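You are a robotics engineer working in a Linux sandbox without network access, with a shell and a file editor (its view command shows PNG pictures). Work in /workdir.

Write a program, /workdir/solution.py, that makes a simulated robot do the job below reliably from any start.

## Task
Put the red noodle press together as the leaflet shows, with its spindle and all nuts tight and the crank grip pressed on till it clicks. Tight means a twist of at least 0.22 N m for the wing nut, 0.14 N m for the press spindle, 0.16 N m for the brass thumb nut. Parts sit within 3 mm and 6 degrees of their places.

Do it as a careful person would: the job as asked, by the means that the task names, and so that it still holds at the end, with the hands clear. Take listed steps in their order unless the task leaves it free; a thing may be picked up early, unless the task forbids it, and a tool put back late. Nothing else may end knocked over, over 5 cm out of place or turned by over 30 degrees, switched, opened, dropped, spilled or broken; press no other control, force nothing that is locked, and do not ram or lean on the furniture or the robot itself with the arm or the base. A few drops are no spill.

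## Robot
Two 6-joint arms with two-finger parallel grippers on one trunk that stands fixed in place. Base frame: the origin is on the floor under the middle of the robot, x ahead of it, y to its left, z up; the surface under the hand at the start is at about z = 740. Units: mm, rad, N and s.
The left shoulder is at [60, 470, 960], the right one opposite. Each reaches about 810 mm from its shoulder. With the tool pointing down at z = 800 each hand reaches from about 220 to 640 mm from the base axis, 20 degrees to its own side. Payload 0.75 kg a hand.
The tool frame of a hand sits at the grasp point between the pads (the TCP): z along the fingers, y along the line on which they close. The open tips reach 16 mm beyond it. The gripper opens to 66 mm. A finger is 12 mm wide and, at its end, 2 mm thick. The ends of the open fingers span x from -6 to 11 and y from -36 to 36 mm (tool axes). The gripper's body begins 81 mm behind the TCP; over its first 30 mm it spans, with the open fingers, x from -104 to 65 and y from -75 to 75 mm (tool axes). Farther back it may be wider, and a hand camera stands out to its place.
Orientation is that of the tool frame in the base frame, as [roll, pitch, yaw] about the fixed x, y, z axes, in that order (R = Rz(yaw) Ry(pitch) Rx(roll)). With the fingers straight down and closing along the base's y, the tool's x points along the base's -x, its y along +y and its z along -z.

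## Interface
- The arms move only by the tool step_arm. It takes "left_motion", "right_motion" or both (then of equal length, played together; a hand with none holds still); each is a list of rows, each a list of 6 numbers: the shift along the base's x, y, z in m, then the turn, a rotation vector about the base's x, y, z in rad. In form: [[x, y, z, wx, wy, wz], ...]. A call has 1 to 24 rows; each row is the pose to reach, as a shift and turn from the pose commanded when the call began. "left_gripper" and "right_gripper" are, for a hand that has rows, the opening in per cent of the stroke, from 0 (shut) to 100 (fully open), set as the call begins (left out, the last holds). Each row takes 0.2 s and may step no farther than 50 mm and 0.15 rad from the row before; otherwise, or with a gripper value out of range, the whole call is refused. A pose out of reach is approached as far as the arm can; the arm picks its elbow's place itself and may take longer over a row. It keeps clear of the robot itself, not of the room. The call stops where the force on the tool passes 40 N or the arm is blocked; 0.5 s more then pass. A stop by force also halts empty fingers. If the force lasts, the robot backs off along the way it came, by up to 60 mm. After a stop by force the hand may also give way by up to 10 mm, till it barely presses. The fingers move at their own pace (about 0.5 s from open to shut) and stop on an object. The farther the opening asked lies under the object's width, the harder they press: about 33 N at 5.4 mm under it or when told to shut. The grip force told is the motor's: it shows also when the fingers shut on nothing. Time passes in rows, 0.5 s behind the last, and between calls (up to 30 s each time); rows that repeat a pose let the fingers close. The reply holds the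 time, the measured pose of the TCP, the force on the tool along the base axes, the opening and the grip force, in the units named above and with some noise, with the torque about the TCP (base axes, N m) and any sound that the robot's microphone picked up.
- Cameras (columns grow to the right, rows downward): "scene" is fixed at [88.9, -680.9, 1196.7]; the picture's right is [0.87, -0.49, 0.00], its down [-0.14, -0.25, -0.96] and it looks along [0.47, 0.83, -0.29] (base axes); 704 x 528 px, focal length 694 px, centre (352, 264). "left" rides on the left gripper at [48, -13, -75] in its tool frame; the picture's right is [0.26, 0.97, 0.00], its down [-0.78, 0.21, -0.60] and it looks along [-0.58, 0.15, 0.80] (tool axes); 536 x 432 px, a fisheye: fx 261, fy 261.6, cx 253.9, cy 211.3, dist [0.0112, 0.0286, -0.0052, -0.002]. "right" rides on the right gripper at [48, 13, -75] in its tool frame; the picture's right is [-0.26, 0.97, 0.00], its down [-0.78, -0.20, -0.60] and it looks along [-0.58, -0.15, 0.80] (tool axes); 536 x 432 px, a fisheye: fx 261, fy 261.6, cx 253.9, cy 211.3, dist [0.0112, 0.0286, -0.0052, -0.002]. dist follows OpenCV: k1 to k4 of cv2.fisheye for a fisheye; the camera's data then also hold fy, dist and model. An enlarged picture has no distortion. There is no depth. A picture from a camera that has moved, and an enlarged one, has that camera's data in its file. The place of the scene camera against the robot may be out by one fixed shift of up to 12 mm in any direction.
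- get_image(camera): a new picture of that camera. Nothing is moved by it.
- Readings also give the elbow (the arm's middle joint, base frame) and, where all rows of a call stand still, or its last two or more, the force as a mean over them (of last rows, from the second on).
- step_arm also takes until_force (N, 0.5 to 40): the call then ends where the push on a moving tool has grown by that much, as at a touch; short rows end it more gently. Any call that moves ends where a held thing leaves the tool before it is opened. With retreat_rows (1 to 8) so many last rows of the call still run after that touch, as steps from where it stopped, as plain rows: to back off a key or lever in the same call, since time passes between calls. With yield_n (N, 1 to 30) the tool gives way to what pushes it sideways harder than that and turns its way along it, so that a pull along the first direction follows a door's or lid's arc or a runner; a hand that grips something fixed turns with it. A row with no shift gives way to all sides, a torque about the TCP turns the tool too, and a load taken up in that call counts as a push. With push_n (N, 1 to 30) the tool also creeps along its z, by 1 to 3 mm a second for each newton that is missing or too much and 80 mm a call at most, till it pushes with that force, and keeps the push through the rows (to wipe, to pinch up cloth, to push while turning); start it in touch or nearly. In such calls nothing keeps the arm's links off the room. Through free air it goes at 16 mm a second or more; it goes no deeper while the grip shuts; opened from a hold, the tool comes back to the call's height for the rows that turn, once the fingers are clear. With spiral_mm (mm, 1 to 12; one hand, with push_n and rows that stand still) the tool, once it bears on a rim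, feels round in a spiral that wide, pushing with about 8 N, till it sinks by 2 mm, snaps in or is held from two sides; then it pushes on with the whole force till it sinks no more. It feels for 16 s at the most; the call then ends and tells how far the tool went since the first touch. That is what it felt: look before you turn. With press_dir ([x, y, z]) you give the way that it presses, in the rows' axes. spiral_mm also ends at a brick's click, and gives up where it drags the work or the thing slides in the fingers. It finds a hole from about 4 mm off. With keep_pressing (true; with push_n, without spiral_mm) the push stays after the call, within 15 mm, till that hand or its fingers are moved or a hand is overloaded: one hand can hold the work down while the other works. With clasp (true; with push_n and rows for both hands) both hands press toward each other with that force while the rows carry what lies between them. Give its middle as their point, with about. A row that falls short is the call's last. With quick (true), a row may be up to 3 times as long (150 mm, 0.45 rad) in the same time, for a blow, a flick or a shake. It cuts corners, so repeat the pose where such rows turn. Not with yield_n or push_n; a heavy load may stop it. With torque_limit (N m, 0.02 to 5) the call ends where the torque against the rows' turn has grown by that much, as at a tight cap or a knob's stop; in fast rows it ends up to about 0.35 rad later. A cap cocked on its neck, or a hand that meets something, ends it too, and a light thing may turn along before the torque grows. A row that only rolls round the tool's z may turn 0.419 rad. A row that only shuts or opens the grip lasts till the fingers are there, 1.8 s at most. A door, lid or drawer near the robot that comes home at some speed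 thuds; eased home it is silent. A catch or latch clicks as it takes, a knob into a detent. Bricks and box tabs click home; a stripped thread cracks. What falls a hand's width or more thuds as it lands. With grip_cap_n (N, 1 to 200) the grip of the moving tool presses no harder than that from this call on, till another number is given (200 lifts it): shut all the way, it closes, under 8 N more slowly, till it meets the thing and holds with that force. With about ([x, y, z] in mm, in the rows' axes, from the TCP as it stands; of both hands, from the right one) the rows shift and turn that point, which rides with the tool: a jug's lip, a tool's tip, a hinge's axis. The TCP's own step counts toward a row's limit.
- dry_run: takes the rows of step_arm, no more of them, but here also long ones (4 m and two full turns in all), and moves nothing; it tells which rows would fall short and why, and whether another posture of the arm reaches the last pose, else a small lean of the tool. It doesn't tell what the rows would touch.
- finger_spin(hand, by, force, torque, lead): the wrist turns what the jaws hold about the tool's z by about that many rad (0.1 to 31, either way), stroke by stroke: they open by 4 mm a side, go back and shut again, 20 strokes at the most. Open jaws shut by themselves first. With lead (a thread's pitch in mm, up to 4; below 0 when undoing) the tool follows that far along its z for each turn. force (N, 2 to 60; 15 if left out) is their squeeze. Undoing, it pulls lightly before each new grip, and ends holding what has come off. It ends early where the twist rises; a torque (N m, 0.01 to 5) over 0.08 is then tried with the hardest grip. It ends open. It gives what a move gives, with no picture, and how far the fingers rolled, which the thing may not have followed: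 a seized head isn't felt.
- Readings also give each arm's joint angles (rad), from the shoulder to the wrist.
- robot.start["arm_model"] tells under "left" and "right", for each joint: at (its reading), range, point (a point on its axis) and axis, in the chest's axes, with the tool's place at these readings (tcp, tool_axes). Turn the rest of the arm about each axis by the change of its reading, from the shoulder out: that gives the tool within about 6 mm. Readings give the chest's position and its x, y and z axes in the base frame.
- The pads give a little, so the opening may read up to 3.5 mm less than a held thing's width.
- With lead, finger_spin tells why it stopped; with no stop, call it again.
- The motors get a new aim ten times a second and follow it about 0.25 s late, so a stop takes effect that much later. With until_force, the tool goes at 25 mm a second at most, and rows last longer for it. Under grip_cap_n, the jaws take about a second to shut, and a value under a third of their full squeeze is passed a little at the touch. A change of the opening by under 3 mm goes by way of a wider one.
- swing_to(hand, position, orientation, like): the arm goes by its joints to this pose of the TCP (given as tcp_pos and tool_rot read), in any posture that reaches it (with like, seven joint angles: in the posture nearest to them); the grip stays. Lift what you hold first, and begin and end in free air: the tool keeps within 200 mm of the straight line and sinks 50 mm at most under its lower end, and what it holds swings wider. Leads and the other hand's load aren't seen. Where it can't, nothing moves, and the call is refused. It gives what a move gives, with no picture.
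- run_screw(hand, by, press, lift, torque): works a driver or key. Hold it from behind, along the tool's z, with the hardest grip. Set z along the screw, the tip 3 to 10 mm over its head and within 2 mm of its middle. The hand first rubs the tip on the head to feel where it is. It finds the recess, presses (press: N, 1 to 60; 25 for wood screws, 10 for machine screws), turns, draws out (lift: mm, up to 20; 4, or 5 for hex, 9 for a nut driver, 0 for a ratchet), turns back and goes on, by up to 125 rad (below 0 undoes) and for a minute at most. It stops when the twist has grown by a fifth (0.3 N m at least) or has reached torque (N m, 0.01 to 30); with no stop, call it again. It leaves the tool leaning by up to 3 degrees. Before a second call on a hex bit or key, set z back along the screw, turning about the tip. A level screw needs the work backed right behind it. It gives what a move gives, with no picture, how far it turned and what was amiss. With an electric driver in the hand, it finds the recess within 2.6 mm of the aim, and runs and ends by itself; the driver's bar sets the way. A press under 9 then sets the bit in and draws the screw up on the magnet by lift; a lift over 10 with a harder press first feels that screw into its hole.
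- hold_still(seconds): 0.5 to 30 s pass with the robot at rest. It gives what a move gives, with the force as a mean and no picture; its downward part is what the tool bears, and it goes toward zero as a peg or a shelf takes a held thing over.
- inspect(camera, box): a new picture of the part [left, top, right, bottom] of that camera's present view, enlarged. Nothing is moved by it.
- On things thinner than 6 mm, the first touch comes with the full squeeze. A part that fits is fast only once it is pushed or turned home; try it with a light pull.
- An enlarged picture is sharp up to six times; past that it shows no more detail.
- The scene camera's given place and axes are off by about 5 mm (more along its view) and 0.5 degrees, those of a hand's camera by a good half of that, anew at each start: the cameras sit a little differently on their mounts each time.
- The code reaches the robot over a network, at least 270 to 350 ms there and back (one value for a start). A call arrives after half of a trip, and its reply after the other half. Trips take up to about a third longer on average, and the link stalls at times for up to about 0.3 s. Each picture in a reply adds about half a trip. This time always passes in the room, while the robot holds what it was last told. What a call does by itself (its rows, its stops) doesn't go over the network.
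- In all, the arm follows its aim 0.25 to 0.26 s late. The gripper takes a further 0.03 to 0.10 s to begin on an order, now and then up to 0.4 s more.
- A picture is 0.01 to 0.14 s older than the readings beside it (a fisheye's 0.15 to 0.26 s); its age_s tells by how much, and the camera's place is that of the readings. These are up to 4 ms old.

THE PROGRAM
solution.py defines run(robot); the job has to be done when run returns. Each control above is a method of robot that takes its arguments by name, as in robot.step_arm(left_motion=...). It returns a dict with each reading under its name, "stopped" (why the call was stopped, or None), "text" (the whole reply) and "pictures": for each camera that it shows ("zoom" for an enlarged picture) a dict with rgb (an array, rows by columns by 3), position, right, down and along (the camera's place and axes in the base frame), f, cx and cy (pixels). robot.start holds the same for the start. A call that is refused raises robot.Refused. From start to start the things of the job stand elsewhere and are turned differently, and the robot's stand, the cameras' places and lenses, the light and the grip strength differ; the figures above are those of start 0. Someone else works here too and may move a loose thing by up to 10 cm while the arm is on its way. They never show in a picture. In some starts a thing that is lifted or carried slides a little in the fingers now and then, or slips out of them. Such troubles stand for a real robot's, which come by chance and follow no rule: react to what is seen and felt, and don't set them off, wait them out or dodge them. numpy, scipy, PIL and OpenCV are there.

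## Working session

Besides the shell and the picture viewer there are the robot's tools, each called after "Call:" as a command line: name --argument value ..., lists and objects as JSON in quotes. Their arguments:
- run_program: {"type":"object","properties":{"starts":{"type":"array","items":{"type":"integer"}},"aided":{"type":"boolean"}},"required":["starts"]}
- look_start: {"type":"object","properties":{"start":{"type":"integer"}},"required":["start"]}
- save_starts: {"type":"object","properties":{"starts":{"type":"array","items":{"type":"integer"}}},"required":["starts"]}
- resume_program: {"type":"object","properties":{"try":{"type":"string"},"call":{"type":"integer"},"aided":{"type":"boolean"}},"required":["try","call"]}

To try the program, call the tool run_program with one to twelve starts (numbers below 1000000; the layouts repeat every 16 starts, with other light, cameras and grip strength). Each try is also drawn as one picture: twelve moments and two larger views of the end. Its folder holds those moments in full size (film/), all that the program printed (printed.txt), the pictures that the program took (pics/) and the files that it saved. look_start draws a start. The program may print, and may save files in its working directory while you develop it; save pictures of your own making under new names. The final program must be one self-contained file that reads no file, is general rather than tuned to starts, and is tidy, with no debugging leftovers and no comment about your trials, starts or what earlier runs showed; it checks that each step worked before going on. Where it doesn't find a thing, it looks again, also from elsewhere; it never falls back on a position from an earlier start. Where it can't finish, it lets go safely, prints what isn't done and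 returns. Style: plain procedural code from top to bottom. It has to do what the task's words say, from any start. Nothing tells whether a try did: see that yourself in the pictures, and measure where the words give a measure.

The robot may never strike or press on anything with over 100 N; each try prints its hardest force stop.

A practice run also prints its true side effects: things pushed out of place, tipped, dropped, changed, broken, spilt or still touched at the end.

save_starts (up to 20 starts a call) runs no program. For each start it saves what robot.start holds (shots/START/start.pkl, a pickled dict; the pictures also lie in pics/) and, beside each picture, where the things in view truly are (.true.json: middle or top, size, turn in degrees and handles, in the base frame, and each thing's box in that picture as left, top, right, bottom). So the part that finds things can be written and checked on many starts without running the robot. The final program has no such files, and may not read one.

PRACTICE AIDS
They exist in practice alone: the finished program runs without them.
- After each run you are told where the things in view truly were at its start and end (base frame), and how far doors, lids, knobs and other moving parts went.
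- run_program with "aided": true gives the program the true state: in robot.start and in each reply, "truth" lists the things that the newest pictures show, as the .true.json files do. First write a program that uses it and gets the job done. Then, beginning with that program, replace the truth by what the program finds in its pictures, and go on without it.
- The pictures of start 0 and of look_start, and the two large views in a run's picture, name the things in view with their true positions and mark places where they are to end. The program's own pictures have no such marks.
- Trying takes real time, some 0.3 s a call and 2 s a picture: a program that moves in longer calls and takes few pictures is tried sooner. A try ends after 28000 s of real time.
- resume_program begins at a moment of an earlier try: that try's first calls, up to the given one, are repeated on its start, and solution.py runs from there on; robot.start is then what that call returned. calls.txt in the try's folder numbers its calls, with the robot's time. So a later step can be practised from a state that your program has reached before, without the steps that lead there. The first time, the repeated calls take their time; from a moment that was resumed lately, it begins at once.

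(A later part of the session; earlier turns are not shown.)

```bash
cd /workdir && cat src/g_look.py src/h_survey.py
```

```text
# ---------------------------------------------------------------- looking

def camera_now(arm):
    return {**arm["optics"], "pose": tool_now(arm) @ arm["mount"] @ arm["lens"]}


def place_view(arm, view):
    """Give a hand camera's view its true pose, as far as the arm is calibrated by now."""
    tool = tool_at(arm, view["read"] + arm["offsets"]) @ arm["mount"]
    view["pose"] = tool @ inverse(tool_at(arm, view["read"])) @ view["told"]
    view["fingers"] = [(fingers(view["opening"]), tool_at(arm, view["read"] + arm["offsets"]))]
    return view


def photograph(job, arm, points=None, border=12):
    """A view from the hand's camera, enlarged to the given points if these lie close enough together."""
    if points is not None:
        pixels = np.clip(project(camera_now(arm), points), 0, (536, 432))
        middle, half = (pixels.max(0) + pixels.min(0)) / 2, np.maximum(np.ptp(pixels, axis=0) / 2 + border, 40)
    if points is None or half.max() > 175:
        picture = job["robot"].get_image(camera=arm["hand"])["pictures"][arm["hand"]]
    else:
        window = np.clip(np.r_[middle - half, middle + half], 0, (536, 432, 536, 432))
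        picture = job["robot"].inspect(camera=arm["hand"], box=[int(v) for v in window])["pictures"]["zoom"]
    view = prepare(picture)
    view.update(hand=arm["hand"], read=arm["read"], opening=arm["opening"], told=view["pose"])
    return place_view(arm, view)


def ball_points(middle, radius):
    return middle + radius * np.r_[np.eye(3), -np.eye(3)]


def viewpoint(job, arm, target, distance, elevation, swing=0.0, roll=0.0):
    """The pose of the tool that comes nearest to seeing the target from the wished side, above the fingertips."""
    radial = np.arctan2(*(target - arm["shoulder"])[1::-1])
    changes = np.stack(np.meshgrid(np.arange(-4, 5) * 0.15, np.arange(-4, 4) * 0.1, np.arange(4) * 0.15), -1).reshape(-1, 3)
    turns = heading(radial + swing + changes[:, 0], np.pi / 2 - elevation - changes[:, 1] - 0.3) @ turning(2, roll)
    sight = turns[:, :3, :3] @ ((-0.2, 0.22 * np.sign(arm["lens"][1, 3]), 0.95) if arm["load"] else (-0.3, 0, 0.95))
    poses = shifted(turns, target - sight * distance * (1 + changes[:, 2:]) - turns[:, :3, :3] @ arm["lens"][:3, 3])
    joints = joints_for(arm, poses)
    costs = np.where(in_range(joints), (changes ** 2) @ (1, 2, 2) + 0.3 * strain(joints), np.inf)
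    for index in np.argsort(costs)[:80]:
        if (np.isfinite(costs[index]) and poses[index, 2, 3] > TABLE + job["headroom"]
                and clearance(job, arm, joints[index], STROKE, bodies_of(job), arm["load"], 32) > 30):
            return poses[index]
    return None


def view_from(job, arm, target, distance, elevation, swing=0.0, roll=0.0, spread=0.5):
    """Go to such a viewpoint and take in what lies within the spread (rad) of the target."""
    pose = viewpoint(job, arm, target, distance, elevation, swing, roll)
    if pose is None:
        return None
    travel(job, arm, pose, None if arm["load"] else STROKE)
    view = photograph(job, arm, ball_points(target, spread * length(target - camera_now(arm)["pose"][:3, 3])), 0)
    if arm["load"]:
        view["fingers"].append((SHAPES[kind_of(arm["load"][0])], tool_now(arm) @ arm["load"][1]))
    return view


def calibrate(job):
    """Find the stand's place, the joints' offsets and the cameras' seats that best explain all sightings."""
    stand = job["things"]["stand"]
    spreads = np.r_[15, 15, 0.1, np.tile([0.03] * 3 + [0.08] * 3 + [3] * 3 + [0.005] * 3, 2)]
    start = job.setdefault("calibration", np.zeros(27))
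    guess = job.setdefault("stand guess", stand)

    def apply(values):
        values = values * spreads
        job["things"]["stand"] = upright(*(guess[:2, 3] + values[:2]), TABLE, yaw_of(guess) + values[2])
        for arm, own in zip(job["arms"].values(), values[3:].reshape(2, 12)):
            arm["offsets"], arm["mount"] = own[:6], about(arm["lens"][:3, 3], own[6:9], own[9:])

    def misfit(values):
        apply(values)
        gaps = [values]
        for arm in job["arms"].values():
            for seen, weights in arm["finger sightings"]:
                gap = arm["mount"] @ seen
                gaps.append(weights @ np.r_[carry(gap, TIP) - TIP, rotation_vector(gap)])
        for hand, read, seen, weights in job["sightings"]:
            arm = job["arms"][hand]
            gap = tool_at(arm, read + arm["offsets"]) @ arm["mount"] @ seen @ inverse(job["things"]["stand"])
            pivot = tool_at(arm, read)[:3, 3]
            gaps.append(weights @ np.r_[carry(gap, pivot) - pivot, rotation_vector(gap)])
        return np.concatenate(gaps)

    job["calibration"] = least_squares(misfit, start, loss="soft_l1", f_scale=2, ftol=1e-4).x
    apply(job["calibration"])


def weights_for(covariance, slack):
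    return np.linalg.inv(np.linalg.cholesky(covariance + np.diag(np.repeat(slack, 3)) ** 2))


def sight_fingers(job, arm):
    """Find the fingertips in the hand's own camera, which tells how that sits on the hand."""
    view = photograph(job, arm, carry(tool_now(arm), finger_corners(arm["opening"], 16).reshape(-1, 3)), 45)
    view["pose"] = inverse(tool_at(arm, view["read"])) @ view["told"]
    motion, share, spread = locate(view, [(fingertips(arm["opening"]), np.eye(4))], TIP, np.diag([3] * 3 + [0.005] * 3))
    if share > 0.65:
        arm["finger sightings"].append((motion, weights_for(spread, (0.3, 0.01))))
        calibrate(job)


def sight_stand(job, arm, view):
    """Find the stand in a hand camera's view and let that improve the calibration."""
    known = sum(sighting[0] == arm["hand"] for sighting in job["sightings"])
    doubt = (1.0, 0.4, 0.25)[min(known, 2)]
    pivot, stand = tool_at(arm, view["read"])[:3, 3], job["things"]["stand"]
    for scale in (doubt, 1.3):
        motion, share, spread = locate(view, [(SHAPES["stand"], stand)], pivot,
                                       scale * np.diag([12, 12, 9, 0.06, 0.06, 0.06]), view["fingers"], 8)
        if share > 0.52:
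            tool = tool_at(arm, view["read"] + arm["offsets"]) @ arm["mount"]
            job["sightings"].append((arm["hand"], view["read"], inverse(tool) @ motion @ stand,
                                     weights_for(spread, (0.4, 0.002))))
            calibrate(job)
            return True
    return False


# ---------------------------------------------------------------- finding things on the table

def table_grid(x0, x1, y0, y1, step):
    return np.stack(np.meshgrid(np.arange(x0, x1, step), np.arange(y0, y1, step), TABLE), -1).reshape(-1, 3)


def in_sight(view, points, screens):
    pixels = project(view, points)
    seen = np.all((pixels > 10) & (pixels < np.array(view["tone"].shape[1::-1]) - 10), axis=1)
    seen[seen] = ~hidden(view["pose"][:3, 3], points[seen], view.get("fingers", []) + screens)
    return seen


def middle_of(body):
    return UP * body["bounds"].mean(0)


def radius_of(body):
    return length(np.concatenate(body["edges"])[:, :2]).max()


def table_scores(view, body, spots, turn, screens):
    """How well the body, so turned and moved to each of the spots, agrees with the view; NaN where unseen."""
    scores = np.full(len(spots), np.nan)
    cells = np.unique(spots[:, :2] // 120 @ (1, 100), return_inverse=True)[1]
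    seen = in_sight(view, spots + carry(turn, middle_of(body)), screens)
    for cell in np.unique(cells[seen]):
        chosen = seen & (cells == cell)
        centre = spots[chosen].mean(0)
        points, tangents = visible_edges(view, [(body, shifted(turn, centre))], count=45)
        if len(points) > 10:
            pixels = project(view, points + (spots[chosen] - centre)[:, None])
            shrink = int(np.clip(3.0 * view["f"] / length(centre - view["pose"][:3, 3]), 2, 8))
            scores[chosen] = edge_scores(view, pixels, image_normals(view, points, tangents)[1], shrink)
    return scores


def find_stand(job):
    """Find the stand roughly from the scene camera."""
    view = prepare(job["robot"].start["pictures"]["scene"])
    spots = table_grid(300, 760, -400, 450, 5.0)
    trials = []
    for yaw in np.arange(-30, 31, 6) * DEG:
        scores = np.nan_to_num(table_scores(view, SHAPES["stand"], spots, turning(2, yaw), []))
        trials.append((scores.max(), upright(*spots[scores.argmax()], yaw)))
    results = []
    for _, pose in sorted(trials, key=lambda trial: -trial[0])[:4]:
        motion, share, _ = locate(view, [(SHAPES["stand"], pose)], pose[:3, 3], np.diag([6, 6, 6, 0.01, 0.01, 0.05]))
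        results.append((share, motion @ pose))
    share, pose = max(results, key=lambda result: result[0])
    job["things"]["stand"] = upright(*pose[:2, 3], TABLE, yaw_of(pose))
    return share


def lying(kind, yaws):
    """The poses of a fallen part over the origin, with its top toward the yaws."""
    middle, height, rise = FALLEN[kind]
    return turning(2, yaws) @ frame(height * UP, (0, np.pi / 2 - rise, 0)) @ frame(-middle * UP, np.pi / 2 * UP)


def likely_poses(views, body, turns, spots, screens, count):
    """The spots, each with one of the turns, where the views agree best with the body."""
    scores = np.array([[table_scores(view, body, spots, turn, screens) for view in views] for turn in turns])
    scores = np.nansum(scores, 1) / (np.isfinite(scores).sum(1) + 0.7)
    best, found = scores.max(0), []
    while len(found) < count and best.max() > 0.17:
        index = best.argmax()
        found.append(shifted(turns[scores[:, index].argmax()], spots[index]))
        best[length(spots - spots[index]) < 20] = 0
    return found


def best_yaw(views, body, pose, period, others=()):
    """The pose turned about its own axis so that the body agrees best with the views."""
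    poses = pose @ turning(2, np.arange(0, period, min(5 / radius_of(body), period / 6)))
    scores = np.zeros(len(poses))
    for view in views:
        shrink = int(np.clip(2.0 * view["f"] / length(pose[:3, 3] - view["pose"][:3, 3]), 2, 10))
        for index, trial in enumerate(poses):
            points, tangents = visible_edges(view, [(body, trial)], list(others) + view.get("fingers", []), 150)
            if len(points) > 10:
                scores[index] += edge_scores(view, *image_normals(view, points, tangents), shrink)
    return poses[scores.argmax()]


def tint(view, body, pose, screens):
    """The thing's brightness and colour against the table round it, as logarithms."""
    reach = radius_of(body) + 2 * middle_of(body)[2] + 10
    spots = table_grid(-reach, reach, -reach, reach, reach / 25) + pose[:3, 3] * (1, 1, 0)
    spots = spots[in_sight(view, spots, screens)]
    covered = hidden(view["pose"][:3, 3], spots, [(body, pose)])
    if not 3 < covered.sum() < len(spots):
        return np.zeros(3)
    column, row = project(view, spots).round().astype(int).T
    red, green, blue = np.log(view["tone"][row, column]).T
    colours = np.c_[green, red - green, blue - green]
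    return np.median(colours[covered], 0) - np.median(colours[~covered], 0)


def best_marked(views, mark, poses):
    """That one of the poses in which the views best show a small mark of the thing."""
    shares = [sum(fit(view, [(mark, trial)], trial[:3, 3], np.diag([0.7] * 3 + [0] * 3)[:3], view["fingers"], (4, 3))[1]
                  for view in views) for trial in poses]
    return poses[np.argmax(shares)]


def best_views(views, kind, pose, screens):
    marks = carry(pose, np.concatenate(CORES[kind]["edges"])[::12, :3])
    seen = np.array([in_sight(view, marks, screens).mean() for view in views])
    detail = np.array([view["f"] / length((pose - view["pose"])[:3, 3]) for view in views])
    worth = (seen > 0.55) * (detail > 0.68) * seen ** 3 * detail
    return [views[index] for index in np.argsort(worth)[::-1][:3] if worth[index] > 0.3 * max(worth)]


def judge(views, kind, pose, pivot, freedom, screens):
    """Fit the thing in each view; returns how well its edges and colour fit, and its mean pose."""
    shares, tints, changes = [], [], []
    for view in views:
        widest = int(7 * view["f"] / length(pivot - view["pose"][:3, 3]))
        reaches = (widest, 9, 5, 3) if widest > 12 else (9, 5, 3)
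        motion, share, _ = fit(view, [(SHAPES[kind], pose)], pivot, freedom, screens + view["fingers"], reaches)
        shares.append(share)
        tints.append(tint(view, SHAPES[kind], motion @ pose, screens))
        changes.append(np.r_[(carry(motion, pivot) - pivot) * (1, 1, 0), rotation_vector(motion)])
    stain = length((np.mean(tints, 0) - TINTS[kind]) * (0.3, 1, 1)) if kind in TINTS else 0
    return ((np.mean(shares) + max(shares)) / 2 - max(stain - 0.13, 0),
            about(pivot, *np.split(np.average(changes, 0, np.array(shares) ** 4 + 1e-9), 2)) @ pose)


def examine(views, kind, pose, screens):
    """Fit the whole thing in the nearest views; returns how well it fits there, and its pose."""
    views, freedom = best_views(views, kind, pose, screens), np.diag([2.5, 2.5, 1.5, 0, 0, 0.08])[[0, 1, 2, 5]]
    if not views:
        return 0.0, pose
    if standing(pose):
        if kind in PERIODS:
            pose = best_yaw(views[:2], SHAPES[kind], pose, PERIODS[kind] / (4 if kind == "wheel" else 1), screens)
        quality, pose = judge(views, kind, pose, pose[:3, 3], freedom, screens)
        return quality, best_marked(views, PIN, pose @ turning(2, AZIMUTHS[::9])) if kind == "wheel" else pose
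    pivot, results = carry(pose, FALLEN[kind][0] * UP), []
    freedom = np.r_[freedom, [np.r_[0, 0, 0, pose[:3, 2] * 0.25 * (kind in PERIODS)]]]
    for end in (0, np.pi):
        _, trial = judge(views, kind, about(pivot, turn=end * UP) @ pose, pivot, freedom, screens)
        results.append(judge(views, kind, trial, pivot, freedom, screens))
    quality, pose = max(results, key=lambda result: result[0])
    return quality, best_marked(views, DOUGH, [result[1] for result in results]) if kind == "barrel" else pose


def search(job, names, views, spots, fallen=False):
    """Look for these things, all of one kind, among the free spots; those found are entered in the job."""
    kind, names, screens = kind_of(names[0]), list(names), press_bodies(job)
    spots = spots[distance_to(bodies_of(job), spots + 4 * UP) > 7]
    turns = turning(2, np.arange(0, 90, 18 if kind == "block" else 90) * DEG)
    poses = likely_poses(views, CORES[kind], turns, spots, screens, 4 + 3 * len(names)) if kind != "spindle" else []
    if kind == "spindle" and "block" in job["things"]:
        poses = [shifted(job["things"]["block"], 4 * UP)]
    if fallen and kind in FALLEN:
        turns = lying(kind, np.arange(0, np.pi * (1 if kind in ("barrel", "piston") else 2), min(9 / FALLEN[kind][0], 0.35)))
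        poses += likely_poses(views, SHAPES[kind], turns, spots, screens, 5)
    for quality, pose in sorted([examine(views, kind, pose, screens) for pose in poses], key=lambda result: -result[0]):
        middle = carry(pose, middle_of(SHAPES[kind]))
        if names and quality > (0.3 if kind == "spindle" else 0.45) and distance_to(bodies_of(job), middle[None])[0] > 5:
            job["things"][names.pop(0)] = pose


def work_area(job):
    x, y = job["things"]["stand"][:2, 3]
    return table_grid(x - 310, x + 170, y - 430, y + 290, 4.0)


def missing(job, kind):
    names = [name for name in PARTS + ("block",) if kind_of(name) == kind]
    held = [arm["load"][0] for arm in job["arms"].values() if arm["load"]]
    return [name for name in names if name not in job["things"] and name not in held]


def search_missing(job, views, fallen=None):
    """Search the views for all that is missing; one kind may have fallen over."""
    for kind in sorted(SEARCH_ORDER, key=lambda kind: kind == fallen):
        if missing(job, kind) and (kind != "spindle" or kind == fallen):
            search(job, missing(job, kind), views, work_area(job), kind == fallen)
    if fallen != "spindle" and missing(job, "spindle") and "block" in job["things"]:
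        job["things"]["spindle"] = shifted(job["things"]["block"], 4 * UP)


def look_over(job, arm, elevation=1.2, swing=0.0):
    """Views of this arm's side of the table."""
    side = np.sign(arm["shoulder"][1])
    targets = carry(job["things"]["stand"], ((50, side * 165 - 20, 0), (-150, side * 200 - 20, 0), (-130, side * 50, 0)))
    views = [view_from(job, arm, target, 400, elevation, side * swing) for target in targets]
    return [view for view in views if view]


def look_behind(job, arm, elevation=0.95):
    side = np.sign(arm["shoulder"][1])
    view = view_from(job, arm, carry(job["things"]["stand"], (105, 0, 0)), 300, elevation, -side * 0.7, spread=0.42)
    return [view] if view else []


def survey(job):
    """Calibrate both arms against the stand and find the parts and what stands near them."""
    if find_stand(job) < 0.5:
        raise Setback("the stand isn't in the scene camera's view")
    views = []
    for arm in job["arms"].values():
        side = np.sign(arm["shoulder"][1])
        for distance, elevation, swing, roll in ((420, 0.8, 0, 0), (330, 0.55, 0.6, 0.3), (330, 0.7, -0.6, -0.3),
                                                 (340, 1.0, 0.2, -0.3), (380, 0.6, -0.2, 0.3)):
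            if sum(sighting[0] == arm["hand"] for sighting in job["sightings"]) < 3:
                view = view_from(job, arm, carry(job["things"]["stand"], (0, 0, 90)), distance, elevation,
                                 side * swing, side * roll, 0.45)
                views += [view] if view and sight_stand(job, arm, view) else []
        views += look_over(job, arm)
        sight_fingers(job, arm)
    views = [place_view(job["arms"][view["hand"]], view) for view in views]
    search_missing(job, views)
    search(job, ["tub %d" % number for number in range(6)], views, work_area(job))
    search_again(job, PARTS)


def search_again(job, wanted, fallen=None):
    """Look from other sides till the wanted parts are found."""
    job["headroom"] = 180
    for elevation, swing in ((1.05, 0.6), (1.0, -0.5), (0.8, 0.2)):
        for arm in job["arms"].values():
            if any(name in missing(job, kind_of(name)) for name in wanted):
                search_missing(job, look_behind(job, arm, elevation - 0.1) + look_over(job, arm, elevation, swing), fallen)
    job["headroom"] = 40


def look_round(job, arm, spot, distance=330, spread=0.5):
    """Views of a spot on the table from up to three sides."""
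    views = [view_from(job, arm, spot * (1, 1, 0) + TABLE * UP, distance, elevation, swing, spread=spread)
             for elevation, swing in ((1.2, 0.0), (0.95, 0.6), (0.95, -0.6))]
    return [view for view in views if view]


def find_again(job, name):
    """Survey the loose things anew, since this part, last known near some spot, has moved or fallen."""
    kind, known, views = kind_of(name), dict(job["things"]), []
    job["headroom"] = 180
    for arm in sorted(job["arms"].values(), key=lambda arm: arm is not job["last arm"]):
        if name in known and not views:
            views += look_round(job, arm, known[name][:3, 3])
        views += look_over(job, arm, 1.15, job["chance"].uniform(-0.3, 0.5))
    for other in PARTS + ("block",):
        if other not in job["fitted"]:
            job["things"].pop(other, None)
    search_missing(job, views, kind)
    for other, pose in known.items():
        if kind_of(other) != kind:
            job["things"].setdefault(other, pose)
    search_again(job, [name], kind)
    if name in job["things"] and not standing(job["things"][name]):
        spot = carry(job["things"][name], FALLEN[kind][0] * UP)
        views = look_round(job, min(job["arms"].values(), key=lambda arm: length(arm["shoulder"] - spot)), spot, 220, 0.35)
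        job["things"][name] = examine(views, kind, job["things"][name], press_bodies(job))[1]
```

```bash
cd /workdir && cat src/i_plan.py src/j_handle.py
```

```text
# ---------------------------------------------------------------- choosing grips
# A grip is an azimuth in the part's frame and a tilt of the fingers from straight down.

AZIMUTHS = np.arange(36) * 10 * DEG
TILTS = np.array([0, 10, 20, 28, 35, 42, 48, 55, 63]) * DEG
# Where the fingertips' lowest corner goes, the width held, the opening before, and the handiest tilt.
GRIPS = {
    "sieve": ((-68, 0, 3), 13.6, 32, 0.3),
    "die": ((0, 0, 18.3), 41.6, 56, 0.55),
    "ring": ((0, 0, 1.2), 54, 66, 0.5),
    "barrel": ((0, 0, 45), 52, 66, 0.7),
    "piston": ((0, 0, 23), 42, 56, 0.6),
    "cross head": ((0, 0, 3), 30, 46, 0.5),
    "wing nut": ((0, 0, 2.5), 16, 30, 0.6),
    "spindle": ((0, 0, 85), 28, 44, 0.8),
    "wheel": ((0, 0, 11.5), 26, 40, 0.65),
    "thumb nut": ((0, 0, 7), 27, 41, 0.7),
    "crank grip": ((0, 0, 13), 16, 30, 0.7),
}
# The grips that a part's shape allows, and the turns of it that its seat allows, in steps of the azimuths.
GRIP_SIDES = {"sieve": [0, 18], "cross head": [9, 27], "wing nut": [34, 35, 0, 1, 2, 16, 17, 18, 19, 20]}
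SEAT_TURNS = {"sieve": [0], "cross head": [0, 18], "wheel": [0, 9, 18, 27]}
# Tilts and pinches that serve only to move a part out of an awkward place, or to stand it up.
ANY_TILTS = np.r_[-140:-60:10, -63, -55, -48, -42, -35, -28, -20, -10, TILTS / DEG, 70:141:10] * DEG
PINCHES = {
    "sieve": [((x, 0, 3), 13.6, 32, [0, 18]) for x in (-80, -50)],
    "cross head": [((0, y, 3), 30, 46, [9, 27]) for y in (-35, 35)],
    "wing nut": [((0, 0, 11), 38, 54, [8, 9, 10, 26, 27, 28])],
    "wheel": [((-41.5 * np.cos(a), -41.5 * np.sin(a), 2), 7, 22, [(side + 9) % 36, (side + 27) % 36])
              for side, a in enumerate(AZIMUTHS) if side % 9 in (3, 6)],
}


def main_pinch(kind):
    return GRIPS[kind][:3] + (GRIP_SIDES.get(kind, list(range(36))),)


def grip_pose(spot, azimuth, tilt):
    """The tool's pose in the part's frame, with the pads over the spot."""
    turn, side = heading(azimuth, tilt), np.where(tilt < 0, -1, 1)
    beyond = 5 * np.sin(tilt) - 5.6 * side * np.cos(tilt)
    ahead = np.stack(np.broadcast_arrays(beyond * np.cos(azimuth), beyond * np.sin(azimuth), 0), -1)
    return shifted(turn, spot + ahead - turn[..., :3, :3] @ TIP - 5.6 * side[..., None] * turn[..., :3, 0])


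def drawn_back(poses, share=1.0):
    """The tool, drawn back from a grip so that its camera has the part in full view."""
    return shifted(poses, share * (15 * UP - 45 * poses[..., :3, 2]))


def way_costs(job, arm, ways, opening, bodies, costs=0.0):
    """Add what it costs to go through each list of poses: infinity where the arm can't or would touch something."""
    joints = joints_for(arm, np.stack(ways))
    able = in_range(joints).all(0) & (abs(np.diff(joints, axis=0)).max((0, -1), initial=0) < 1.2) & np.isfinite(costs)
    room = np.where(able, 24.0, 0)
    for stop in joints:
        able = room > 2
        if able.any():
            room[able] = np.minimum(room[able], clearance(job, arm, stop[able], opening, bodies))
    return np.maximum(costs, np.where(room > 2, strain(joints).max(0) + 6 / np.maximum(room - 1, 1), np.inf))


def lift_for(name):
    return 58 if name == "spindle" else max(30, SEATS[name][2] + 10)


def table_costs(job, arm, name, pose, pinch, tilts=TILTS):
    """The cost of each grip (azimuth, tilt) for taking the part up from this pose, or putting it down there."""
    (spot, width, opening, sides), others = pinch, bodies_of(job, [name])
    grips = pose @ grip_pose(spot, AZIMUTHS[sides, None], tilts)
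    costs = np.full((36, len(tilts)), np.inf)
    costs[sides] = np.where((abs(grips[..., 2, 1]) < 0.2) & (grips[..., 2, 2] < -0.4), 0, np.inf)
    costs[sides] = way_costs(job, arm, [drawn_back(grips, share) for share in (0, 0.3, 0.6, 1)], opening,
                             others + [(SHAPES[kind_of(name)], pose)], costs[sides])
    costs[sides] = way_costs(job, arm, [shifted(grips, lift_for(name) * UP)], width, others, costs[sides])
    return costs


def seat_of(job, name):
    """The part's pose on the finished press, before any turn about its own axis."""
    mate, spot, _ = SEATS[name]
    pose = job["things"][mate]
    return upright(*carry(pose, spot), yaw_of(pose))


def stroke_room(costs, most):
    """For each azimuth, by how many steps the hand can turn clockwise from there."""
    able = np.isfinite(costs)
    return np.cumprod([np.roll(able, steps, 0) for steps in range(most + 1)], 0).sum(0) - 1


def seat_costs(job, arm, name):
    """The cost of each grip, told in the seat's frame, for bringing the part to its seat and leaving it there."""
    kind, bodies, width = kind_of(name), bodies_of(job, [name]), GRIPS[kind_of(name)][1]
    grips = seat_of(job, name) @ grip_pose(GRIPS[kind][0], AZIMUTHS[:, None], TILTS)
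    above = shifted(grips, (26 if name == "sieve" else SEATS[name][2] + 12) * UP)
    sight = (above[..., None, :3, :] @ np.array([(x, 0, z, 1) for x in (0, 30) for z in (-30, -45, -60, -75)])[..., None])
    costs = np.where(distance_to(bodies, sight[..., 0], 20.0).min(-1) > 14, 0, np.inf)
    costs = way_costs(job, arm, [grips, drawn_back(grips, 0.5), drawn_back(grips)], min(width + 9, STROKE), bodies, costs)
    if kind in THREADS:
        costs = costs + 0.25 * (10 - stroke_room(costs, 10))
    back = above[..., :3, 0] * (1, 1, 0)
    back /= length(back)[..., None]
    swept = rim_of(kind, seat_of(job, name)) + (above - grips)[0, 0, :3, 3] + np.multiply.outer((20, 45), back[:, :1])
    blocked = (distance_to(bodies, swept, 9.0).min((0, 2)) < 4) | (name == "sieve")
    costs = np.min([way_costs(job, arm, [shifted(above, far * way) for far in (0, 20, 45, 80)], width, bodies, start)
                    for way, start in ((-job["things"]["stand"][:3, 0], costs),
                                       (back, np.where(blocked[:, None], np.inf, costs)))], 0)
    return costs + 1.5 * (TILTS - GRIPS[kind][3]) ** 2


def best_match(taking, leaving, turns):
    """The cheapest (cost, azimuth's index, tilt's index, turn) that both takes a part up and leaves it, so turned."""
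    totals = np.stack([taking + np.roll(leaving, -turn, 0) for turn in turns], -1)
    side, tilt, turn = np.unravel_index(totals.argmin(), totals.shape)
    return totals.min(), side, tilt, AZIMUTHS[turns[turn]]


def free_places(job, name):
    """Poses among the parts on the table in which this one can be put down for a moment, the roomiest first."""
    kind, stand, others = kind_of(name), job["things"]["stand"], bodies_of(job, [name])
    if name == "spindle":
        return [shifted(job["things"]["block"], 4 * UP)]
    spots = table_grid(-240, -80, -190, 200, 20.0) - TABLE * UP
    spots = carry(stand, spots[(abs(spots[:, 1]) > 100) | (name == "sieve" or "sieve" in job["fitted"])])
    room = np.min([distance_to(others, spots + z * UP) for z in (5, 60)], 0)
    liking, places = np.minimum(room, 80) - 0.05 * length(spots - spots.mean(0)), []
    for _ in range(14):
        spot = spots[liking.argmax()]
        liking[length(spots - spot) < 45] = -np.inf
        for yaw in np.array([-40, 40, 0, -80, 80]) * DEG if kind in GRIP_SIDES else [0]:
            pose = upright(*spot, yaw - np.pi / 2 * (kind == "cross head"))
            rim = rim_of(kind, pose)
            if distance_to(others, rim).min() > 12 and carry(inverse(stand), rim)[:, 0].min() > -280:
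                places.append(pose)
    return places


def spare_place(job, arm):
    """The handiest free pose on the table for the held part, gripped as it is."""
    name, held = arm["load"]
    kind = kind_of(name)
    poses = (np.reshape(free_places(job, name), (-1, 1, 4, 4)) @ turning(2, AZIMUTHS[table_turns(kind)])).reshape(-1, 4, 4)
    grips = poses @ inverse(held)
    costs = way_costs(job, arm, [grips, drawn_back(grips), shifted(grips, lift_for(name) * UP)], arm["pinch"][2], bodies_of(job))
    if not np.isfinite(costs).any():
        raise Setback("there is no place to put the %s down" % kind)
    return poses[costs.argmin()]


def cheapest(moves):
    return min(moves + [{"cost": np.inf}], key=lambda move: move["cost"])


def table_turns(kind):
    """The turns, in steps of the azimuths, by which a part may be put down otherwise than planned."""
    return [0] if kind == "sieve" else [0, 18] if kind in GRIP_SIDES else list(range(36))


def best_move(job, name, start, end, pinch, tilts, turns, leaving=None):
    """The cheapest way to move the part between two poses with one grip."""
    moves = []
    for hand, arm in job["arms"].items():
        taking = table_costs(job, arm, name, start, pinch, tilts)
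        if np.isfinite(taking).any():
            cost, side, tilt, turn = best_match(
                taking, leaving[hand] if leaving else table_costs(job, arm, name, end, pinch, tilts) + 0.5 * abs(tilts), turns)
            moves.append({"cost": cost, "name": name, "arm": arm, "pinch": pinch, "pose": end @ turning(2, turn),
                          "grip": grip_pose(pinch[0], AZIMUTHS[side], tilts[tilt]), "final": bool(leaving)})
    return cheapest(moves)


def plan_move(job, name):
    """The next move toward the part's seat: straight there, or to a place where a better grip can be had."""
    kind, pose, seat = kind_of(name), job["things"][name], seat_of(job, name)
    leaving = {hand: seat_costs(job, arm, name) for hand, arm in job["arms"].items()}
    stops, onward = free_places(job, name), {}

    def to_seat(start):
        return best_move(job, name, start, seat, main_pinch(kind), TILTS, SEAT_TURNS.get(kind, range(36)), leaving)

    best = to_seat(pose)
    for pinch, tilts in [(main_pinch(kind), TILTS)] + [(pinch, ANY_TILTS) for pinch in [main_pinch(kind)] + PINCHES.get(kind, [])]:
        least = min(table_costs(job, arm, name, pose, pinch, tilts).min() for arm in job["arms"].values())
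        least += np.min(list(leaving.values())) + 3
        for index, stop in enumerate(stops):
            if best["cost"] <= least:
                break
            if index not in onward:
                onward[index] = to_seat(stop)["cost"] + 1.5
            if onward[index] < best["cost"]:
                move = best_move(job, name, pose, stop, pinch, tilts, table_turns(kind))
                best = cheapest([best, {**move, "cost": move["cost"] + onward[index]}])
        if best["cost"] < 9:
            break
    return best


# ---------------------------------------------------------------- taking parts and putting them in place

def freedom_of(kind, pose, shift, lean, spin):
    """Rows of freedom for a part: shifts along the base axes, leans and, unless it is round, its spin."""
    rows = np.zeros((6, 6))
    rows[:3, :3], rows[3:, 3:] = np.diag(np.ones(3) * shift), (pose[:3, :3] * (lean, lean, spin * (kind in PERIODS))).T
    return rows[rows.any(1)]


def sight_part(job, arm, name):
    """Find a part on the table from close by; False if it isn't where it was."""
    kind, pose = kind_of(name), job["things"][name]
    view = photograph(job, arm, rim_of(kind, pose), 28)
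    screens = view["fingers"] + [body for body in bodies_of(job, [name]) if length((body[1] - pose)[:3, 3]) < 150]
    pivot = carry(pose, GRIPS[kind][0])
    freedom = freedom_of(kind, pose, (3, 3, 1.2), 0.03 if kind == "spindle" or lean_of(pose) > 0.03 else 0.003, 0.1)
    motion, share, _ = locate(view, [(SHAPES[kind], pose)], pivot, freedom, screens, 4)
    if share > 0.42:
        job["things"][name] = motion @ pose
    return share > 0.42


def set_grip(job, arm, opening):
    go(job, arm, [], opening, wait=1)


def holding(arm):
    return -5 < arm["opening"] - arm["pinch"][1] < 3


def levelled(pose, point):
    """The pose set upright about the given point of its own."""
    turn = turning(2, yaw_of(pose))
    return shifted(turn, carry(pose, point) - carry(turn, point))


def take(job, move):
    """Pick a part up with the grip of this move."""
    name, arm, (spot, _, opening, _) = move["name"], move["arm"], move["pinch"]
    kind, job["move"] = kind_of(name), move

    def grip_on(pose):
        return (levelled(pose, spot) if standing(pose) else pose) @ move["grip"]

    travel(job, arm, drawn_back(grip_on(job["things"][name])), opening)
    if not sight_part(job, arm, name):
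        raise Setback("the %s was no longer where it had been" % kind)
    goal, arm["pinch"] = grip_on(job["things"][name]), move["pinch"]
    glide(job, arm, drawn_back(goal, 0.3), 8.0)
    glide(job, arm, drawn_back(goal, 0.12), 4.0)
    settle(job, arm, goal, 0.9)
    held = inverse(tool_now(arm)) @ job["things"][name]
    set_grip(job, arm, 0)
    if not holding(arm):
        raise Setback("the fingers closed to %.0f mm on the %s" % (arm["opening"], kind))
    held[1, 3] -= carry(held, spot)[1]
    del job["things"][name]
    arm["load"] = (name, held)
    glide(job, arm, shifted(goal, lift_for(name) * UP), 8.0)


def sight_load(job, arm, view):
    """Find how the held part sits in the fingers."""
    name, held = arm["load"]
    kind, tool = kind_of(name), tool_now(arm)
    pose, pivot = tool @ held, carry(tool, TIP - 4 * UP)
    results = []
    for doubt in (1, 4):
        rows = np.diag([0.8 * doubt, 0.5, 0.8 * doubt, 0.012, 0.025 * doubt, 0.012])
        freedom = np.c_[rows[:, :3] @ tool[:3, :3].T, rows[:, 3:] @ tool[:3, :3].T]
        if kind in ("wing nut", "spindle", "wheel", "thumb nut"):
            freedom = np.r_[freedom, [np.r_[0, 0, 0, 0.05 * pose[:3, 2]]]]
        results.append(locate(view, [(SHAPES[kind], pose)], pivot, freedom, view["fingers"] + press_bodies(job)))
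        if results[0][1] > 0.55:
            break
    motion, share, _ = max(results, key=lambda result: result[1])
    if share < 0.33:
        raise Setback("the %s isn't seen in the fingers" % kind)
    arm["load"] = (name, inverse(tool) @ motion @ pose)


def look_at_load(job, arm):
    sight_load(job, arm, photograph(job, arm, rim_of(kind_of(arm["load"][0]), tool_now(arm) @ arm["load"][1])))


def sight_press(job, view, pivot, screens):
    """The small motion that takes the press from where it is thought to be to where this view shows it."""
    motion, share, _ = locate(view, press_bodies(job), pivot, np.diag([2.0] * 3 + [0.005] * 3), view["fingers"] + screens)
    return motion if share > 0.4 else np.eye(4)


def aim_load(job, arm, seat):
    """Look at the held part and the press together; returns the tool's pose that puts the part in its seat."""
    name = arm["load"][0]
    kind, mouth = kind_of(name), seat[:3, 3] + SEATS[name][2] * UP
    points = np.r_[rim_of(kind, tool_now(arm) @ arm["load"][1]), ball_points(mouth, 42)]
    view = photograph(job, arm, points, 5)
    sight_load(job, arm, view)
    screens, mate = [(SHAPES[kind], tool_now(arm) @ arm["load"][1])], SEATS[name][0]
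    motion = sight_press(job, view, mouth, screens)
    if mate != "stand":
        screens += view["fingers"] + [(body, motion @ pose) for body, pose in press_bodies(job, mate)]
        finer, share, _ = locate(view, [(SHAPES[mate], motion @ job["things"][mate])], mouth,
                                 freedom_of(mate, seat, (0.8, 0.8, 0.3), 0, 0.03), screens)
        motion = finer @ motion if share > 0.45 else motion
    return motion @ seat @ inverse(arm["load"][1])


def height_above(arm, goal):
    origin = arm["load"][1][:3, 3]
    return (carry(tool_now(arm), origin) - carry(goal, origin))[2]


def lower(job, arm, goal, start, end):
    """Lower the held part from one height above its seat to another; returns by how much it stays behind."""
    top = shifted(goal, start * UP)
    go(job, arm, straight(arm, top, shifted(goal, end * UP), 3.0), since=joints_for(arm, top))
    return height_above(arm, goal) - end


def feel_round(job, arm, goal, height, radius):
    """Circle with a light push, so that the part drops in where it fits; returns by how much it stays behind."""
    angles = np.linspace(0, 4 * np.pi, 22)
    circling = radius * np.sin(np.linspace(0, np.pi, 22))[:, None] ** 0.5 * np.c_[np.cos(angles), np.sin(angles), 0 * angles]
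    path = joints_for(arm, shifted(goal, np.nan_to_num(circling) + height * UP))
    go(job, arm, path, since=path[0])
    return height_above(arm, goal) - height


def insert(job, arm, goal, depth):
    """Let the held part down by the depth, to where it should come to rest; False if it sticks on the way."""
    origin = arm["load"][1][:3, 3]
    searches = ((1.2, 0), (1.2, -8), (1.2, 16), (2.5, -8)) if arm["load"][0] == "wheel" else ((1.5, 0), (3.0, 0))
    glide(job, arm, shifted(goal, (depth + 7) * UP), 4.0)
    settle(job, arm, shifted(goal, (depth + 3) * UP), 0.6, origin)
    heights = np.r_[depth + 3, np.arange(depth - 9, 0, -14), -4]
    for start, stop in zip(heights, heights[1:]):
        behind, allowed = lower(job, arm, goal, start, stop), 6.3 if stop > 0 else 7.3
        for radius, degrees in searches:
            if behind > allowed:
                goal = about(carry(goal, origin), turn=degrees * DEG * UP) @ goal
                behind = feel_round(job, arm, goal, stop, radius)
        if behind > allowed:
            return False
    return True


def press_on(job, arm, goal):
    """Bear down on the held crank grip, a little harder each time, till it clicks; then ease off and open."""
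    joints, force = joints_for(arm, shifted(goal, -4 * UP)), 0
    while not clicked(job) and force < 10:
        force += 2
        go(job, arm, [joints] * 2, since=joints, push=(force - 1, force))
    go(job, arm, [joints_now(arm)] * 2, GRIPS["crank grip"][1] + 9, since=joints_now(arm), push=(force / 2, 0))


def clicked(job):
    return max(job["heard"].rfind("snap"), job["heard"].rfind("click")) > job["heard"].rfind("pop")


def draw_back(job, arm):
    """Draw the hand back from a grip, or lift its load, as far as the arm reaches."""
    tool = tool_now(arm)
    path = straight(arm, tool, shifted(tool, 20 * UP) if arm["load"] else drawn_back(tool), 8.0)
    if in_range(path[0]):
        go(job, arm, path[np.cumprod(in_range(path)) > 0])


def let_go(job, arm):
    """Open the fingers and draw the hand back."""
    name, held = arm["load"]
    job["things"][name], arm["load"] = tool_now(arm) @ held, None
    set_grip(job, arm, arm["pinch"][1] + 9)
    draw_back(job, arm)


def put_down(job, arm, pose):
    """Set the held part down on the table."""
    name = arm["load"][0]
    travel(job, arm, shifted(pose @ inverse(arm["load"][1]), lift_for(name) * UP))
    look_at_load(job, arm)
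    goal = pose @ inverse(arm["load"][1])
    if name != "spindle":
        settle(job, arm, shifted(goal, 5 * UP), 1.0, arm["load"][1][:3, 3])
        lower(job, arm, goal, 5, -1.5)
    elif not insert(job, arm, goal, 45):
        raise Setback("the spindle doesn't go back into its block")
    let_go(job, arm)
    job["things"][name] = upright(*job["things"][name][:2, 3], pose[2, 3], yaw_of(job["things"][name]))


def sight_seated(job, arm, name):
    """Find a part that was left on the press; False if it isn't seen there."""
    kind, pose = kind_of(name), job["things"][name]
    view = photograph(job, arm, np.r_[rim_of(kind, pose), ball_points(pose[:3, 3], 55)], 5)
    motion = sight_press(job, view, pose[:3, 3], [(SHAPES[kind], pose)])
    screens = view["fingers"] + [(body, motion @ place) for body, place in press_bodies(job)]
    freedom = freedom_of(kind, pose, (1, 1, 2), 0.02, 0.005 if kind in THREADS else 0.05)
    change, share, _ = locate(view, [(SHAPES[kind], pose)], pose[:3, 3], freedom, screens)
    if share > 0.4:
        job["things"][name] = inverse(motion) @ change @ pose
    return share > 0.4


def seated(job, name):
    """Whether the part, as last seen, sits well within the tolerance of its seat."""
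    gap = inverse(seat_of(job, name)) @ job["things"][name]
    return (length(gap[:2, 3]) < 2.6 and abs(gap[2, 3]) < 2.4 and lean_of(gap) < 4.5 * DEG
            and (name != "sieve" or abs(yaw_of(gap)) < 4 * DEG) and (name != "crank grip" or clicked(job)))


def slide_in(job, arm, seat):
    """Bring the held sieve in under the platform and slide it home between the rails."""
    ahead, loose = seat[:3, 0], bodies_of(job, ["stand"])
    starts = [far for far in (80, 60, 40) if distance_to(loose, rim_of("sieve", seat) - far * ahead + 26 * UP).min() > 5]
    travel(job, arm, shifted(seat @ inverse(arm["load"][1]), 26 * UP - max(starts, default=20) * ahead))
    goal = aim_load(job, arm, seat)
    slide = max([far for far in (40, 25, 12) if distance_to(loose, rim_of("sieve", seat) - far * ahead).min() > 5], default=0)
    settle(job, arm, shifted(goal, 11 * UP - slide * ahead), 0.7, arm["load"][1][:3, 3])
    glide(job, arm, shifted(goal, 2.5 * UP - slide * ahead), 4.0)
    settle(job, arm, shifted(goal, 2 * UP), 0.9, arm["load"][1][:3, 3], 3)
    lower(job, arm, goal, 2, -1)


def fit_part(job, arm, seat):
    """Bring the held part over its seat and let it down as far as it goes freely; returns the tool's pose there."""
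    name = arm["load"][0]
    rest = THREADS[kind_of(name)][1] if kind_of(name) in THREADS else CATCH * (name == "crank grip")
    depth = SEATS[name][2] - rest
    travel(job, arm, shifted(seat @ inverse(arm["load"][1]), (rest + depth + 14) * UP))
    for _ in range(3):
        goal = shifted(aim_load(job, arm, seat), rest * UP)
        if insert(job, arm, goal, depth):
            return goal
        glide(job, arm, shifted(goal, (depth + 8) * UP), 5.0)
    raise Setback("the %s doesn't go into its seat" % kind_of(name))
```

```bash
cd /workdir && cat src/k_screw.py src/m_job.py
```

```text
# ---------------------------------------------------------------- screwing
# The arms can't bring a hand straight above the press, so a slanting hand swings round the screw's axis.

SWING_STEP = 5 * DEG


def turning_grip(kind, axis, azimuth, tilt):
    """The tool's pose for a stroke; the fingers reach a little farther than for carrying."""
    ahead = np.stack(np.broadcast_arrays(np.cos(azimuth), np.sin(azimuth), 0), -1)
    return shifted(grip_pose(GRIPS[kind][0], azimuth, tilt), axis + (6 if kind == "wing nut" else 2) * ahead)


def stroke_opening(kind):
    return 50 if kind == "wing nut" else GRIPS[kind][1] + 12


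def stroke_ranges(job, name):
    """For each hand that reaches the part, its longest clockwise stroke: (tilt, first azimuth, span)."""
    kind, ranges = kind_of(name), {}
    azimuths = np.arange(0, 2 * np.pi, SWING_STEP)
    ends = [turning_grip(kind, axis, azimuths[:, None], TILTS)
            for axis in (seat_of(job, name)[:3, 3], job["things"][name][:3, 3] + 5 * UP)]
    ends.append(drawn_back(ends[1]))
    for hand, arm in job["arms"].items():
        stretched = joints_for(arm, np.stack(ends))[..., 2].min(0) < 0.82
        costs = way_costs(job, arm, ends, stroke_opening(kind), bodies_of(job, [name]), np.where(stretched, np.inf, 0))
        room = stroke_room(costs, 28)
        side, tilt = np.unravel_index((room - 6 * (TILTS - GRIPS[kind][3]) ** 2).argmax(), room.shape)
        if room[side, tilt] > 2:
            ranges[hand] = (TILTS[tilt], azimuths[side], room[side, tilt] * SWING_STEP)
    if not ranges:
        raise Setback("no hand can turn the %s" % kind)
    return ranges


def choose_stroke(ranges, wings, snug, busy):
    """The (hand, azimuth, span) that turns the part farthest; pads on the wings' tips hold only a free nut."""
    strokes = []
    for hand, (_, first, span) in ranges.items():
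        for delay in np.arange(0, span - 0.1, SWING_STEP):
            lag = 0 if wings is None else (wings - first + delay + 20 * DEG) % np.pi - 20 * DEG
            gain = span - delay - snug * max(22 * DEG - lag, 0)
            penalty = 9 * (lag > 100 * DEG) + snug * 3 * (lag > 65 * DEG or gain < 0.15)
            penalty += (hand != busy) * (0.3 if wings is None else 1.2)
            strokes.append((gain - penalty, hand, first - delay, span - delay))
    return max(strokes)[1:]


def swing(arm, start, axis, angle, sink):
    """The joints on the tool's way clockwise round an upright axis, sinking as it goes."""
    shares = np.linspace(0, 1, int(abs(angle) / 0.13) + 2)
    return joints_for(arm, np.array([about(axis, -sink * share * UP, -angle * share * UP) @ start for share in shares]))


def turn(job, arm, kind, start, axis, angle, opening=None):
    """Turn what the fingers hold, or will hold when shut; returns the tool's new goal."""
    path = swing(arm, start, axis, angle, THREADS[kind][0] * angle / (2 * np.pi))
    go(job, arm, path[1:], opening, wait=int(opening is not None), since=path[0])
    return tool_at(arm, path[-1])


def reach_round(job, arm, kind, goal, axis):
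    """Take the open hand round the part to where the next stroke begins."""
    angle = wrap(yaw_of(goal @ inverse(tool_now(arm))) - 0.3) + 0.3
    path = swing(arm, goal, axis, angle, 0)[::-1]
    raised = joints_for(arm, shifted(tool_at(arm, path), 4 * UP))
    go(job, arm, np.r_[raised[:-1], path[-1:]], stroke_opening(kind), wait=1)


def change_hands(job, before, arm, kind, goal):
    """Take the hand that was at the part away, and bring this one to the goal."""
    set_grip(job, before, stroke_opening(kind))
    draw_back(job, before)
    travel(job, arm, drawn_back(goal), stroke_opening(kind))
    glide(job, arm, drawn_back(goal, 0.25), 8.0)


def sight_on_thread(job, arm, name, pose):
    """The pose of a part on its thread as this hand's camera shows it."""
    kind = kind_of(name)
    marks = rim_of(kind, pose)
    view = photograph(job, arm, marks[marks[:, 2] > carry(pose, GRIPS[kind][0])[2] - 25], 20)
    screens, pivot = view["fingers"] + press_bodies(job), carry(pose, GRIPS[kind][0])
    likeliest = best_yaw([view], SHAPES[kind], pose, PERIODS[kind], screens)
    results = []
    for trial in likeliest @ turning(2, np.arange(0, PERIODS[kind] - 0.1, np.pi / 6)):
        motion, share, _ = locate(view, [(SHAPES[kind], trial)], pivot, freedom_of(kind, trial, 1.2, 0.003, 0.12), screens)
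        results.append((share, motion @ trial))
        if share > 0.53:
            break
    share, pose = max(results, key=lambda result: result[0])
    if share < 0.35:
        raise Setback("the %s isn't seen on its thread" % kind)
    return levelled(pose, GRIPS[kind][0])


def twist_home(job, arm, kind, goal, axis, span):
    """Turn a wing nut in small steps while the pads hold it; True once the twist is well over what is asked."""
    count, widest = int(span / (10 * DEG)) + 1, 0
    for step in range(count):
        goal = turn(job, arm, kind, goal, axis, span / count, None if step else 0)
        widest = max(widest, arm["opening"])
        if arm["moment"][2] > 0.52:
            return True
        if arm["opening"] < widest - 1.2 and widest > 30 and arm["moment"][2] > 0.2:
            break
    return False


def screw_down(job, arm, name):
    """Turn a part that sits on its thread, stroke by stroke, till it is tight."""
    kind, pose, ranges = kind_of(name), job["things"][name], stroke_ranges(job, name)
    winged, (pitch, _) = kind == "wing nut", THREADS[kind]
    hand, twists, stance = choose_stroke(ranges, None, False, arm["hand"])[0], [], None
    for _ in range(70):
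        if hand != stance:
            goal = turning_grip(kind, pose[:3, 3], ranges[hand][1], ranges[hand][0])
            change_hands(job, arm, job["arms"][hand], kind, goal)
            arm, stance = job["arms"][hand], hand
        else:
            reach_round(job, arm, kind, turning_grip(kind, pose[:3, 3], ranges[hand][1], ranges[hand][0]), pose[:3, 3])
        pose = job["things"][name] = sight_on_thread(job, arm, name, pose)
        left = (pose - seat_of(job, name))[2, 3]
        hand, azimuth, span = choose_stroke(ranges, yaw_of(pose) if winged else None, winged and left < 2.2, hand)
        if hand != stance:
            continue
        goal = turning_grip(kind, pose[:3, 3], azimuth, ranges[hand][0])
        if azimuth != ranges[hand][1]:
            reach_round(job, arm, kind, goal, pose[:3, 3])
        if length((tool_now(arm) - goal)[:3, 3]) > 2:
            settle(job, arm, goal, 1.6)
        if winged and left < 2.2:
            if twist_home(job, arm, kind, goal, pose[:3, 3], span):
                break
        else:
            turn(job, arm, kind, goal, pose[:3, 3], span, 0)
            twists.append(arm["moment"][2])
            idle = np.median(twists[:-3]) if len(twists) > 7 else 0.08
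            if not winged and left < 3.5 and len(twists) > 2 and min(twists[-3:]) > min(idle, 0.15) + 0.13:
                break
        pose = shifted(pose, -min(pitch * span / (2 * np.pi), max(left, 0)) * UP)
    else:
        raise Setback("the %s doesn't get tight" % kind)
    set_grip(job, arm, stroke_opening(kind))
    job["things"][name] = sight_on_thread(job, arm, name, pose)
    draw_back(job, arm)


def start_thread(job, arm, goal):
    """Give the held part its first turn under a light push, and leave it on its thread."""
    name, held = arm["load"]
    kind, axis, start = kind_of(name), (goal @ held)[:3, 3], shifted(goal, -4 * UP)
    path = swing(arm, start, axis, 2.0, 0)
    free = in_range(path) & (path[:, 2] > 0.8) & (clearance(job, arm, path, GRIPS[kind][1], bodies_of(job)) > 1)
    free &= joints_for(arm, drawn_back(tool_at(arm, path)))[:, 2] > 0.7
    span = 2.0 * (np.cumprod(free[1:]).sum()) / (len(path) - 1)
    if span:
        turn(job, arm, kind, start, axis, span)
    job["things"][name], arm["load"] = upright(*axis, yaw_of(tool_now(arm) @ held)), None


# ---------------------------------------------------------------- the job

def carrier(job):
    return next((arm for arm in job["arms"].values() if arm["load"]), None)


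def near_seat(job, name):
    gap = (job["things"].get(name, np.eye(4)) - seat_of(job, name))[:3, 3]
    return length(gap[:2]) < 12 and -5 < gap[2] < SEATS[name][2] + 25


def take_next(job, name):
    """Take up the part, or whatever has to be moved first; the spindle rakes for later parts before it is fitted."""
    for other in [name] + list(PARTS[-3:]) * (name == "spindle"):
        job["move"] = {"name": other}
        if other not in job["things"]:
            raise Setback("the %s isn't found" % kind_of(other))
        if job["cleared"].count(other) < 6 and not ready(job, other) and make_room(job, other):
            job["cleared"].append(other)
            return
    job["move"], move = {"name": name}, plan_move(job, name)
    if np.isinf(move["cost"]):
        raise Setback("no grip can bring the %s to its seat" % kind_of(name))
    take(job, move)


def bring(job, name):
    """Take the part up, by way of a handier place if need be; returns the arm and the pose to give it."""
    for _ in range(12):
        if not carrier(job):
            take_next(job, name)
        if job["move"]["final"]:
            return carrier(job), job["move"]["pose"]
        put_down(job, carrier(job), job["move"]["pose"])
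    raise Setback("the %s can't be brought into a good grip" % kind_of(name))


def add_part(job, name):
    """Do what is left to do for this part, and check that it sits as it should."""
    kind = kind_of(name)
    if not (near_seat(job, name) and (kind in THREADS or seated(job, name))):
        arm, seat = bring(job, name)
        job["heard"] = ""
        goal = slide_in(job, arm, seat) if name == "sieve" else fit_part(job, arm, seat)
        if name == "crank grip":
            press_on(job, arm, goal)
        if kind in THREADS:
            start_thread(job, arm, goal)
        else:
            let_go(job, arm)
    if kind in THREADS:
        screw_down(job, job["last arm"], name)
    if not sight_seated(job, job["last arm"], name):
        raise Setback("the %s isn't seen in its seat" % kind)
    if not seated(job, name):
        raise Setback("the %s isn't home" % kind)


def back_off(job, arm):
    if clearance(job, arm, joints_now(arm), arm["opening"], bodies_of(job), arm["load"]) < 10:
        draw_back(job, arm)


def look_at_seat(job, name):
    """Look from two sides whether the part is on the press."""
    spot = job["things"][name][:3, 3]
    for arm in (job["last arm"], other_arm(job, job["last arm"])):
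        pose = viewpoint(job, arm, spot, 170, 0.5)
        if pose is not None:
            travel(job, arm, pose, STROKE)
            if sight_seated(job, arm, name):
                return True
    return False


def recover(job, repeated):
    """After a setback, free the hands and make sure where the part is that they dealt with."""
    name, arm = job["move"]["name"], carrier(job)
    if arm and holding(arm):
        back_off(job, arm)
        if repeated:
            job["move"].update(pose=spare_place(job, arm), final=False)
        return
    if arm:
        job["things"][name], arm["load"] = tool_now(arm) @ arm["load"][1], None
    for arm in job["arms"].values():
        if arm["opening"] < min(GRIPS[kind_of(name)][1] + 7, 60):
            drive(job, arm, [], min(stroke_opening(kind_of(name)), STROKE), wait=1)
        back_off(job, arm)
    if not (name == PARTS[len(job["fitted"])] and near_seat(job, name) and look_at_seat(job, name)):
        find_again(job, name)


def assemble(job):
    survey(job)
    for name in PARTS[len(job["fitted"]):]:
        for attempt in range(9):
            try:
                if attempt:
                    recover(job, attempt % 3 == 2)
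                add_part(job, name)
                break
            except Setback as setback:
                print("%s: %s" % (name, setback))
        else:
            return
        job["fitted"].append(name)


def clear_hands(job):
    """Set down whatever is still held and take both hands away."""
    for arm in sorted(job["arms"].values(), key=lambda arm: arm is not carrier(job)):
        for _ in range(3):
            try:
                if arm["load"] and holding(arm):
                    put_down(job, arm, spare_place(job, arm))
                drive(job, arm, [], max(arm["opening"], 45), wait=1)
                back_off(job, arm)
                park(job, arm)
                break
            except Setback as setback:
                print(setback)


def run(robot):
    job = start_job(robot)
    try:
        assemble(job)
    except Setback as setback:
        print(setback)
    clear_hands(job)
    left = [name for name in PARTS if name not in job["fitted"]]
    print("Not done: " + ", ".join(left) if left else "The noodle press is put together.")
```

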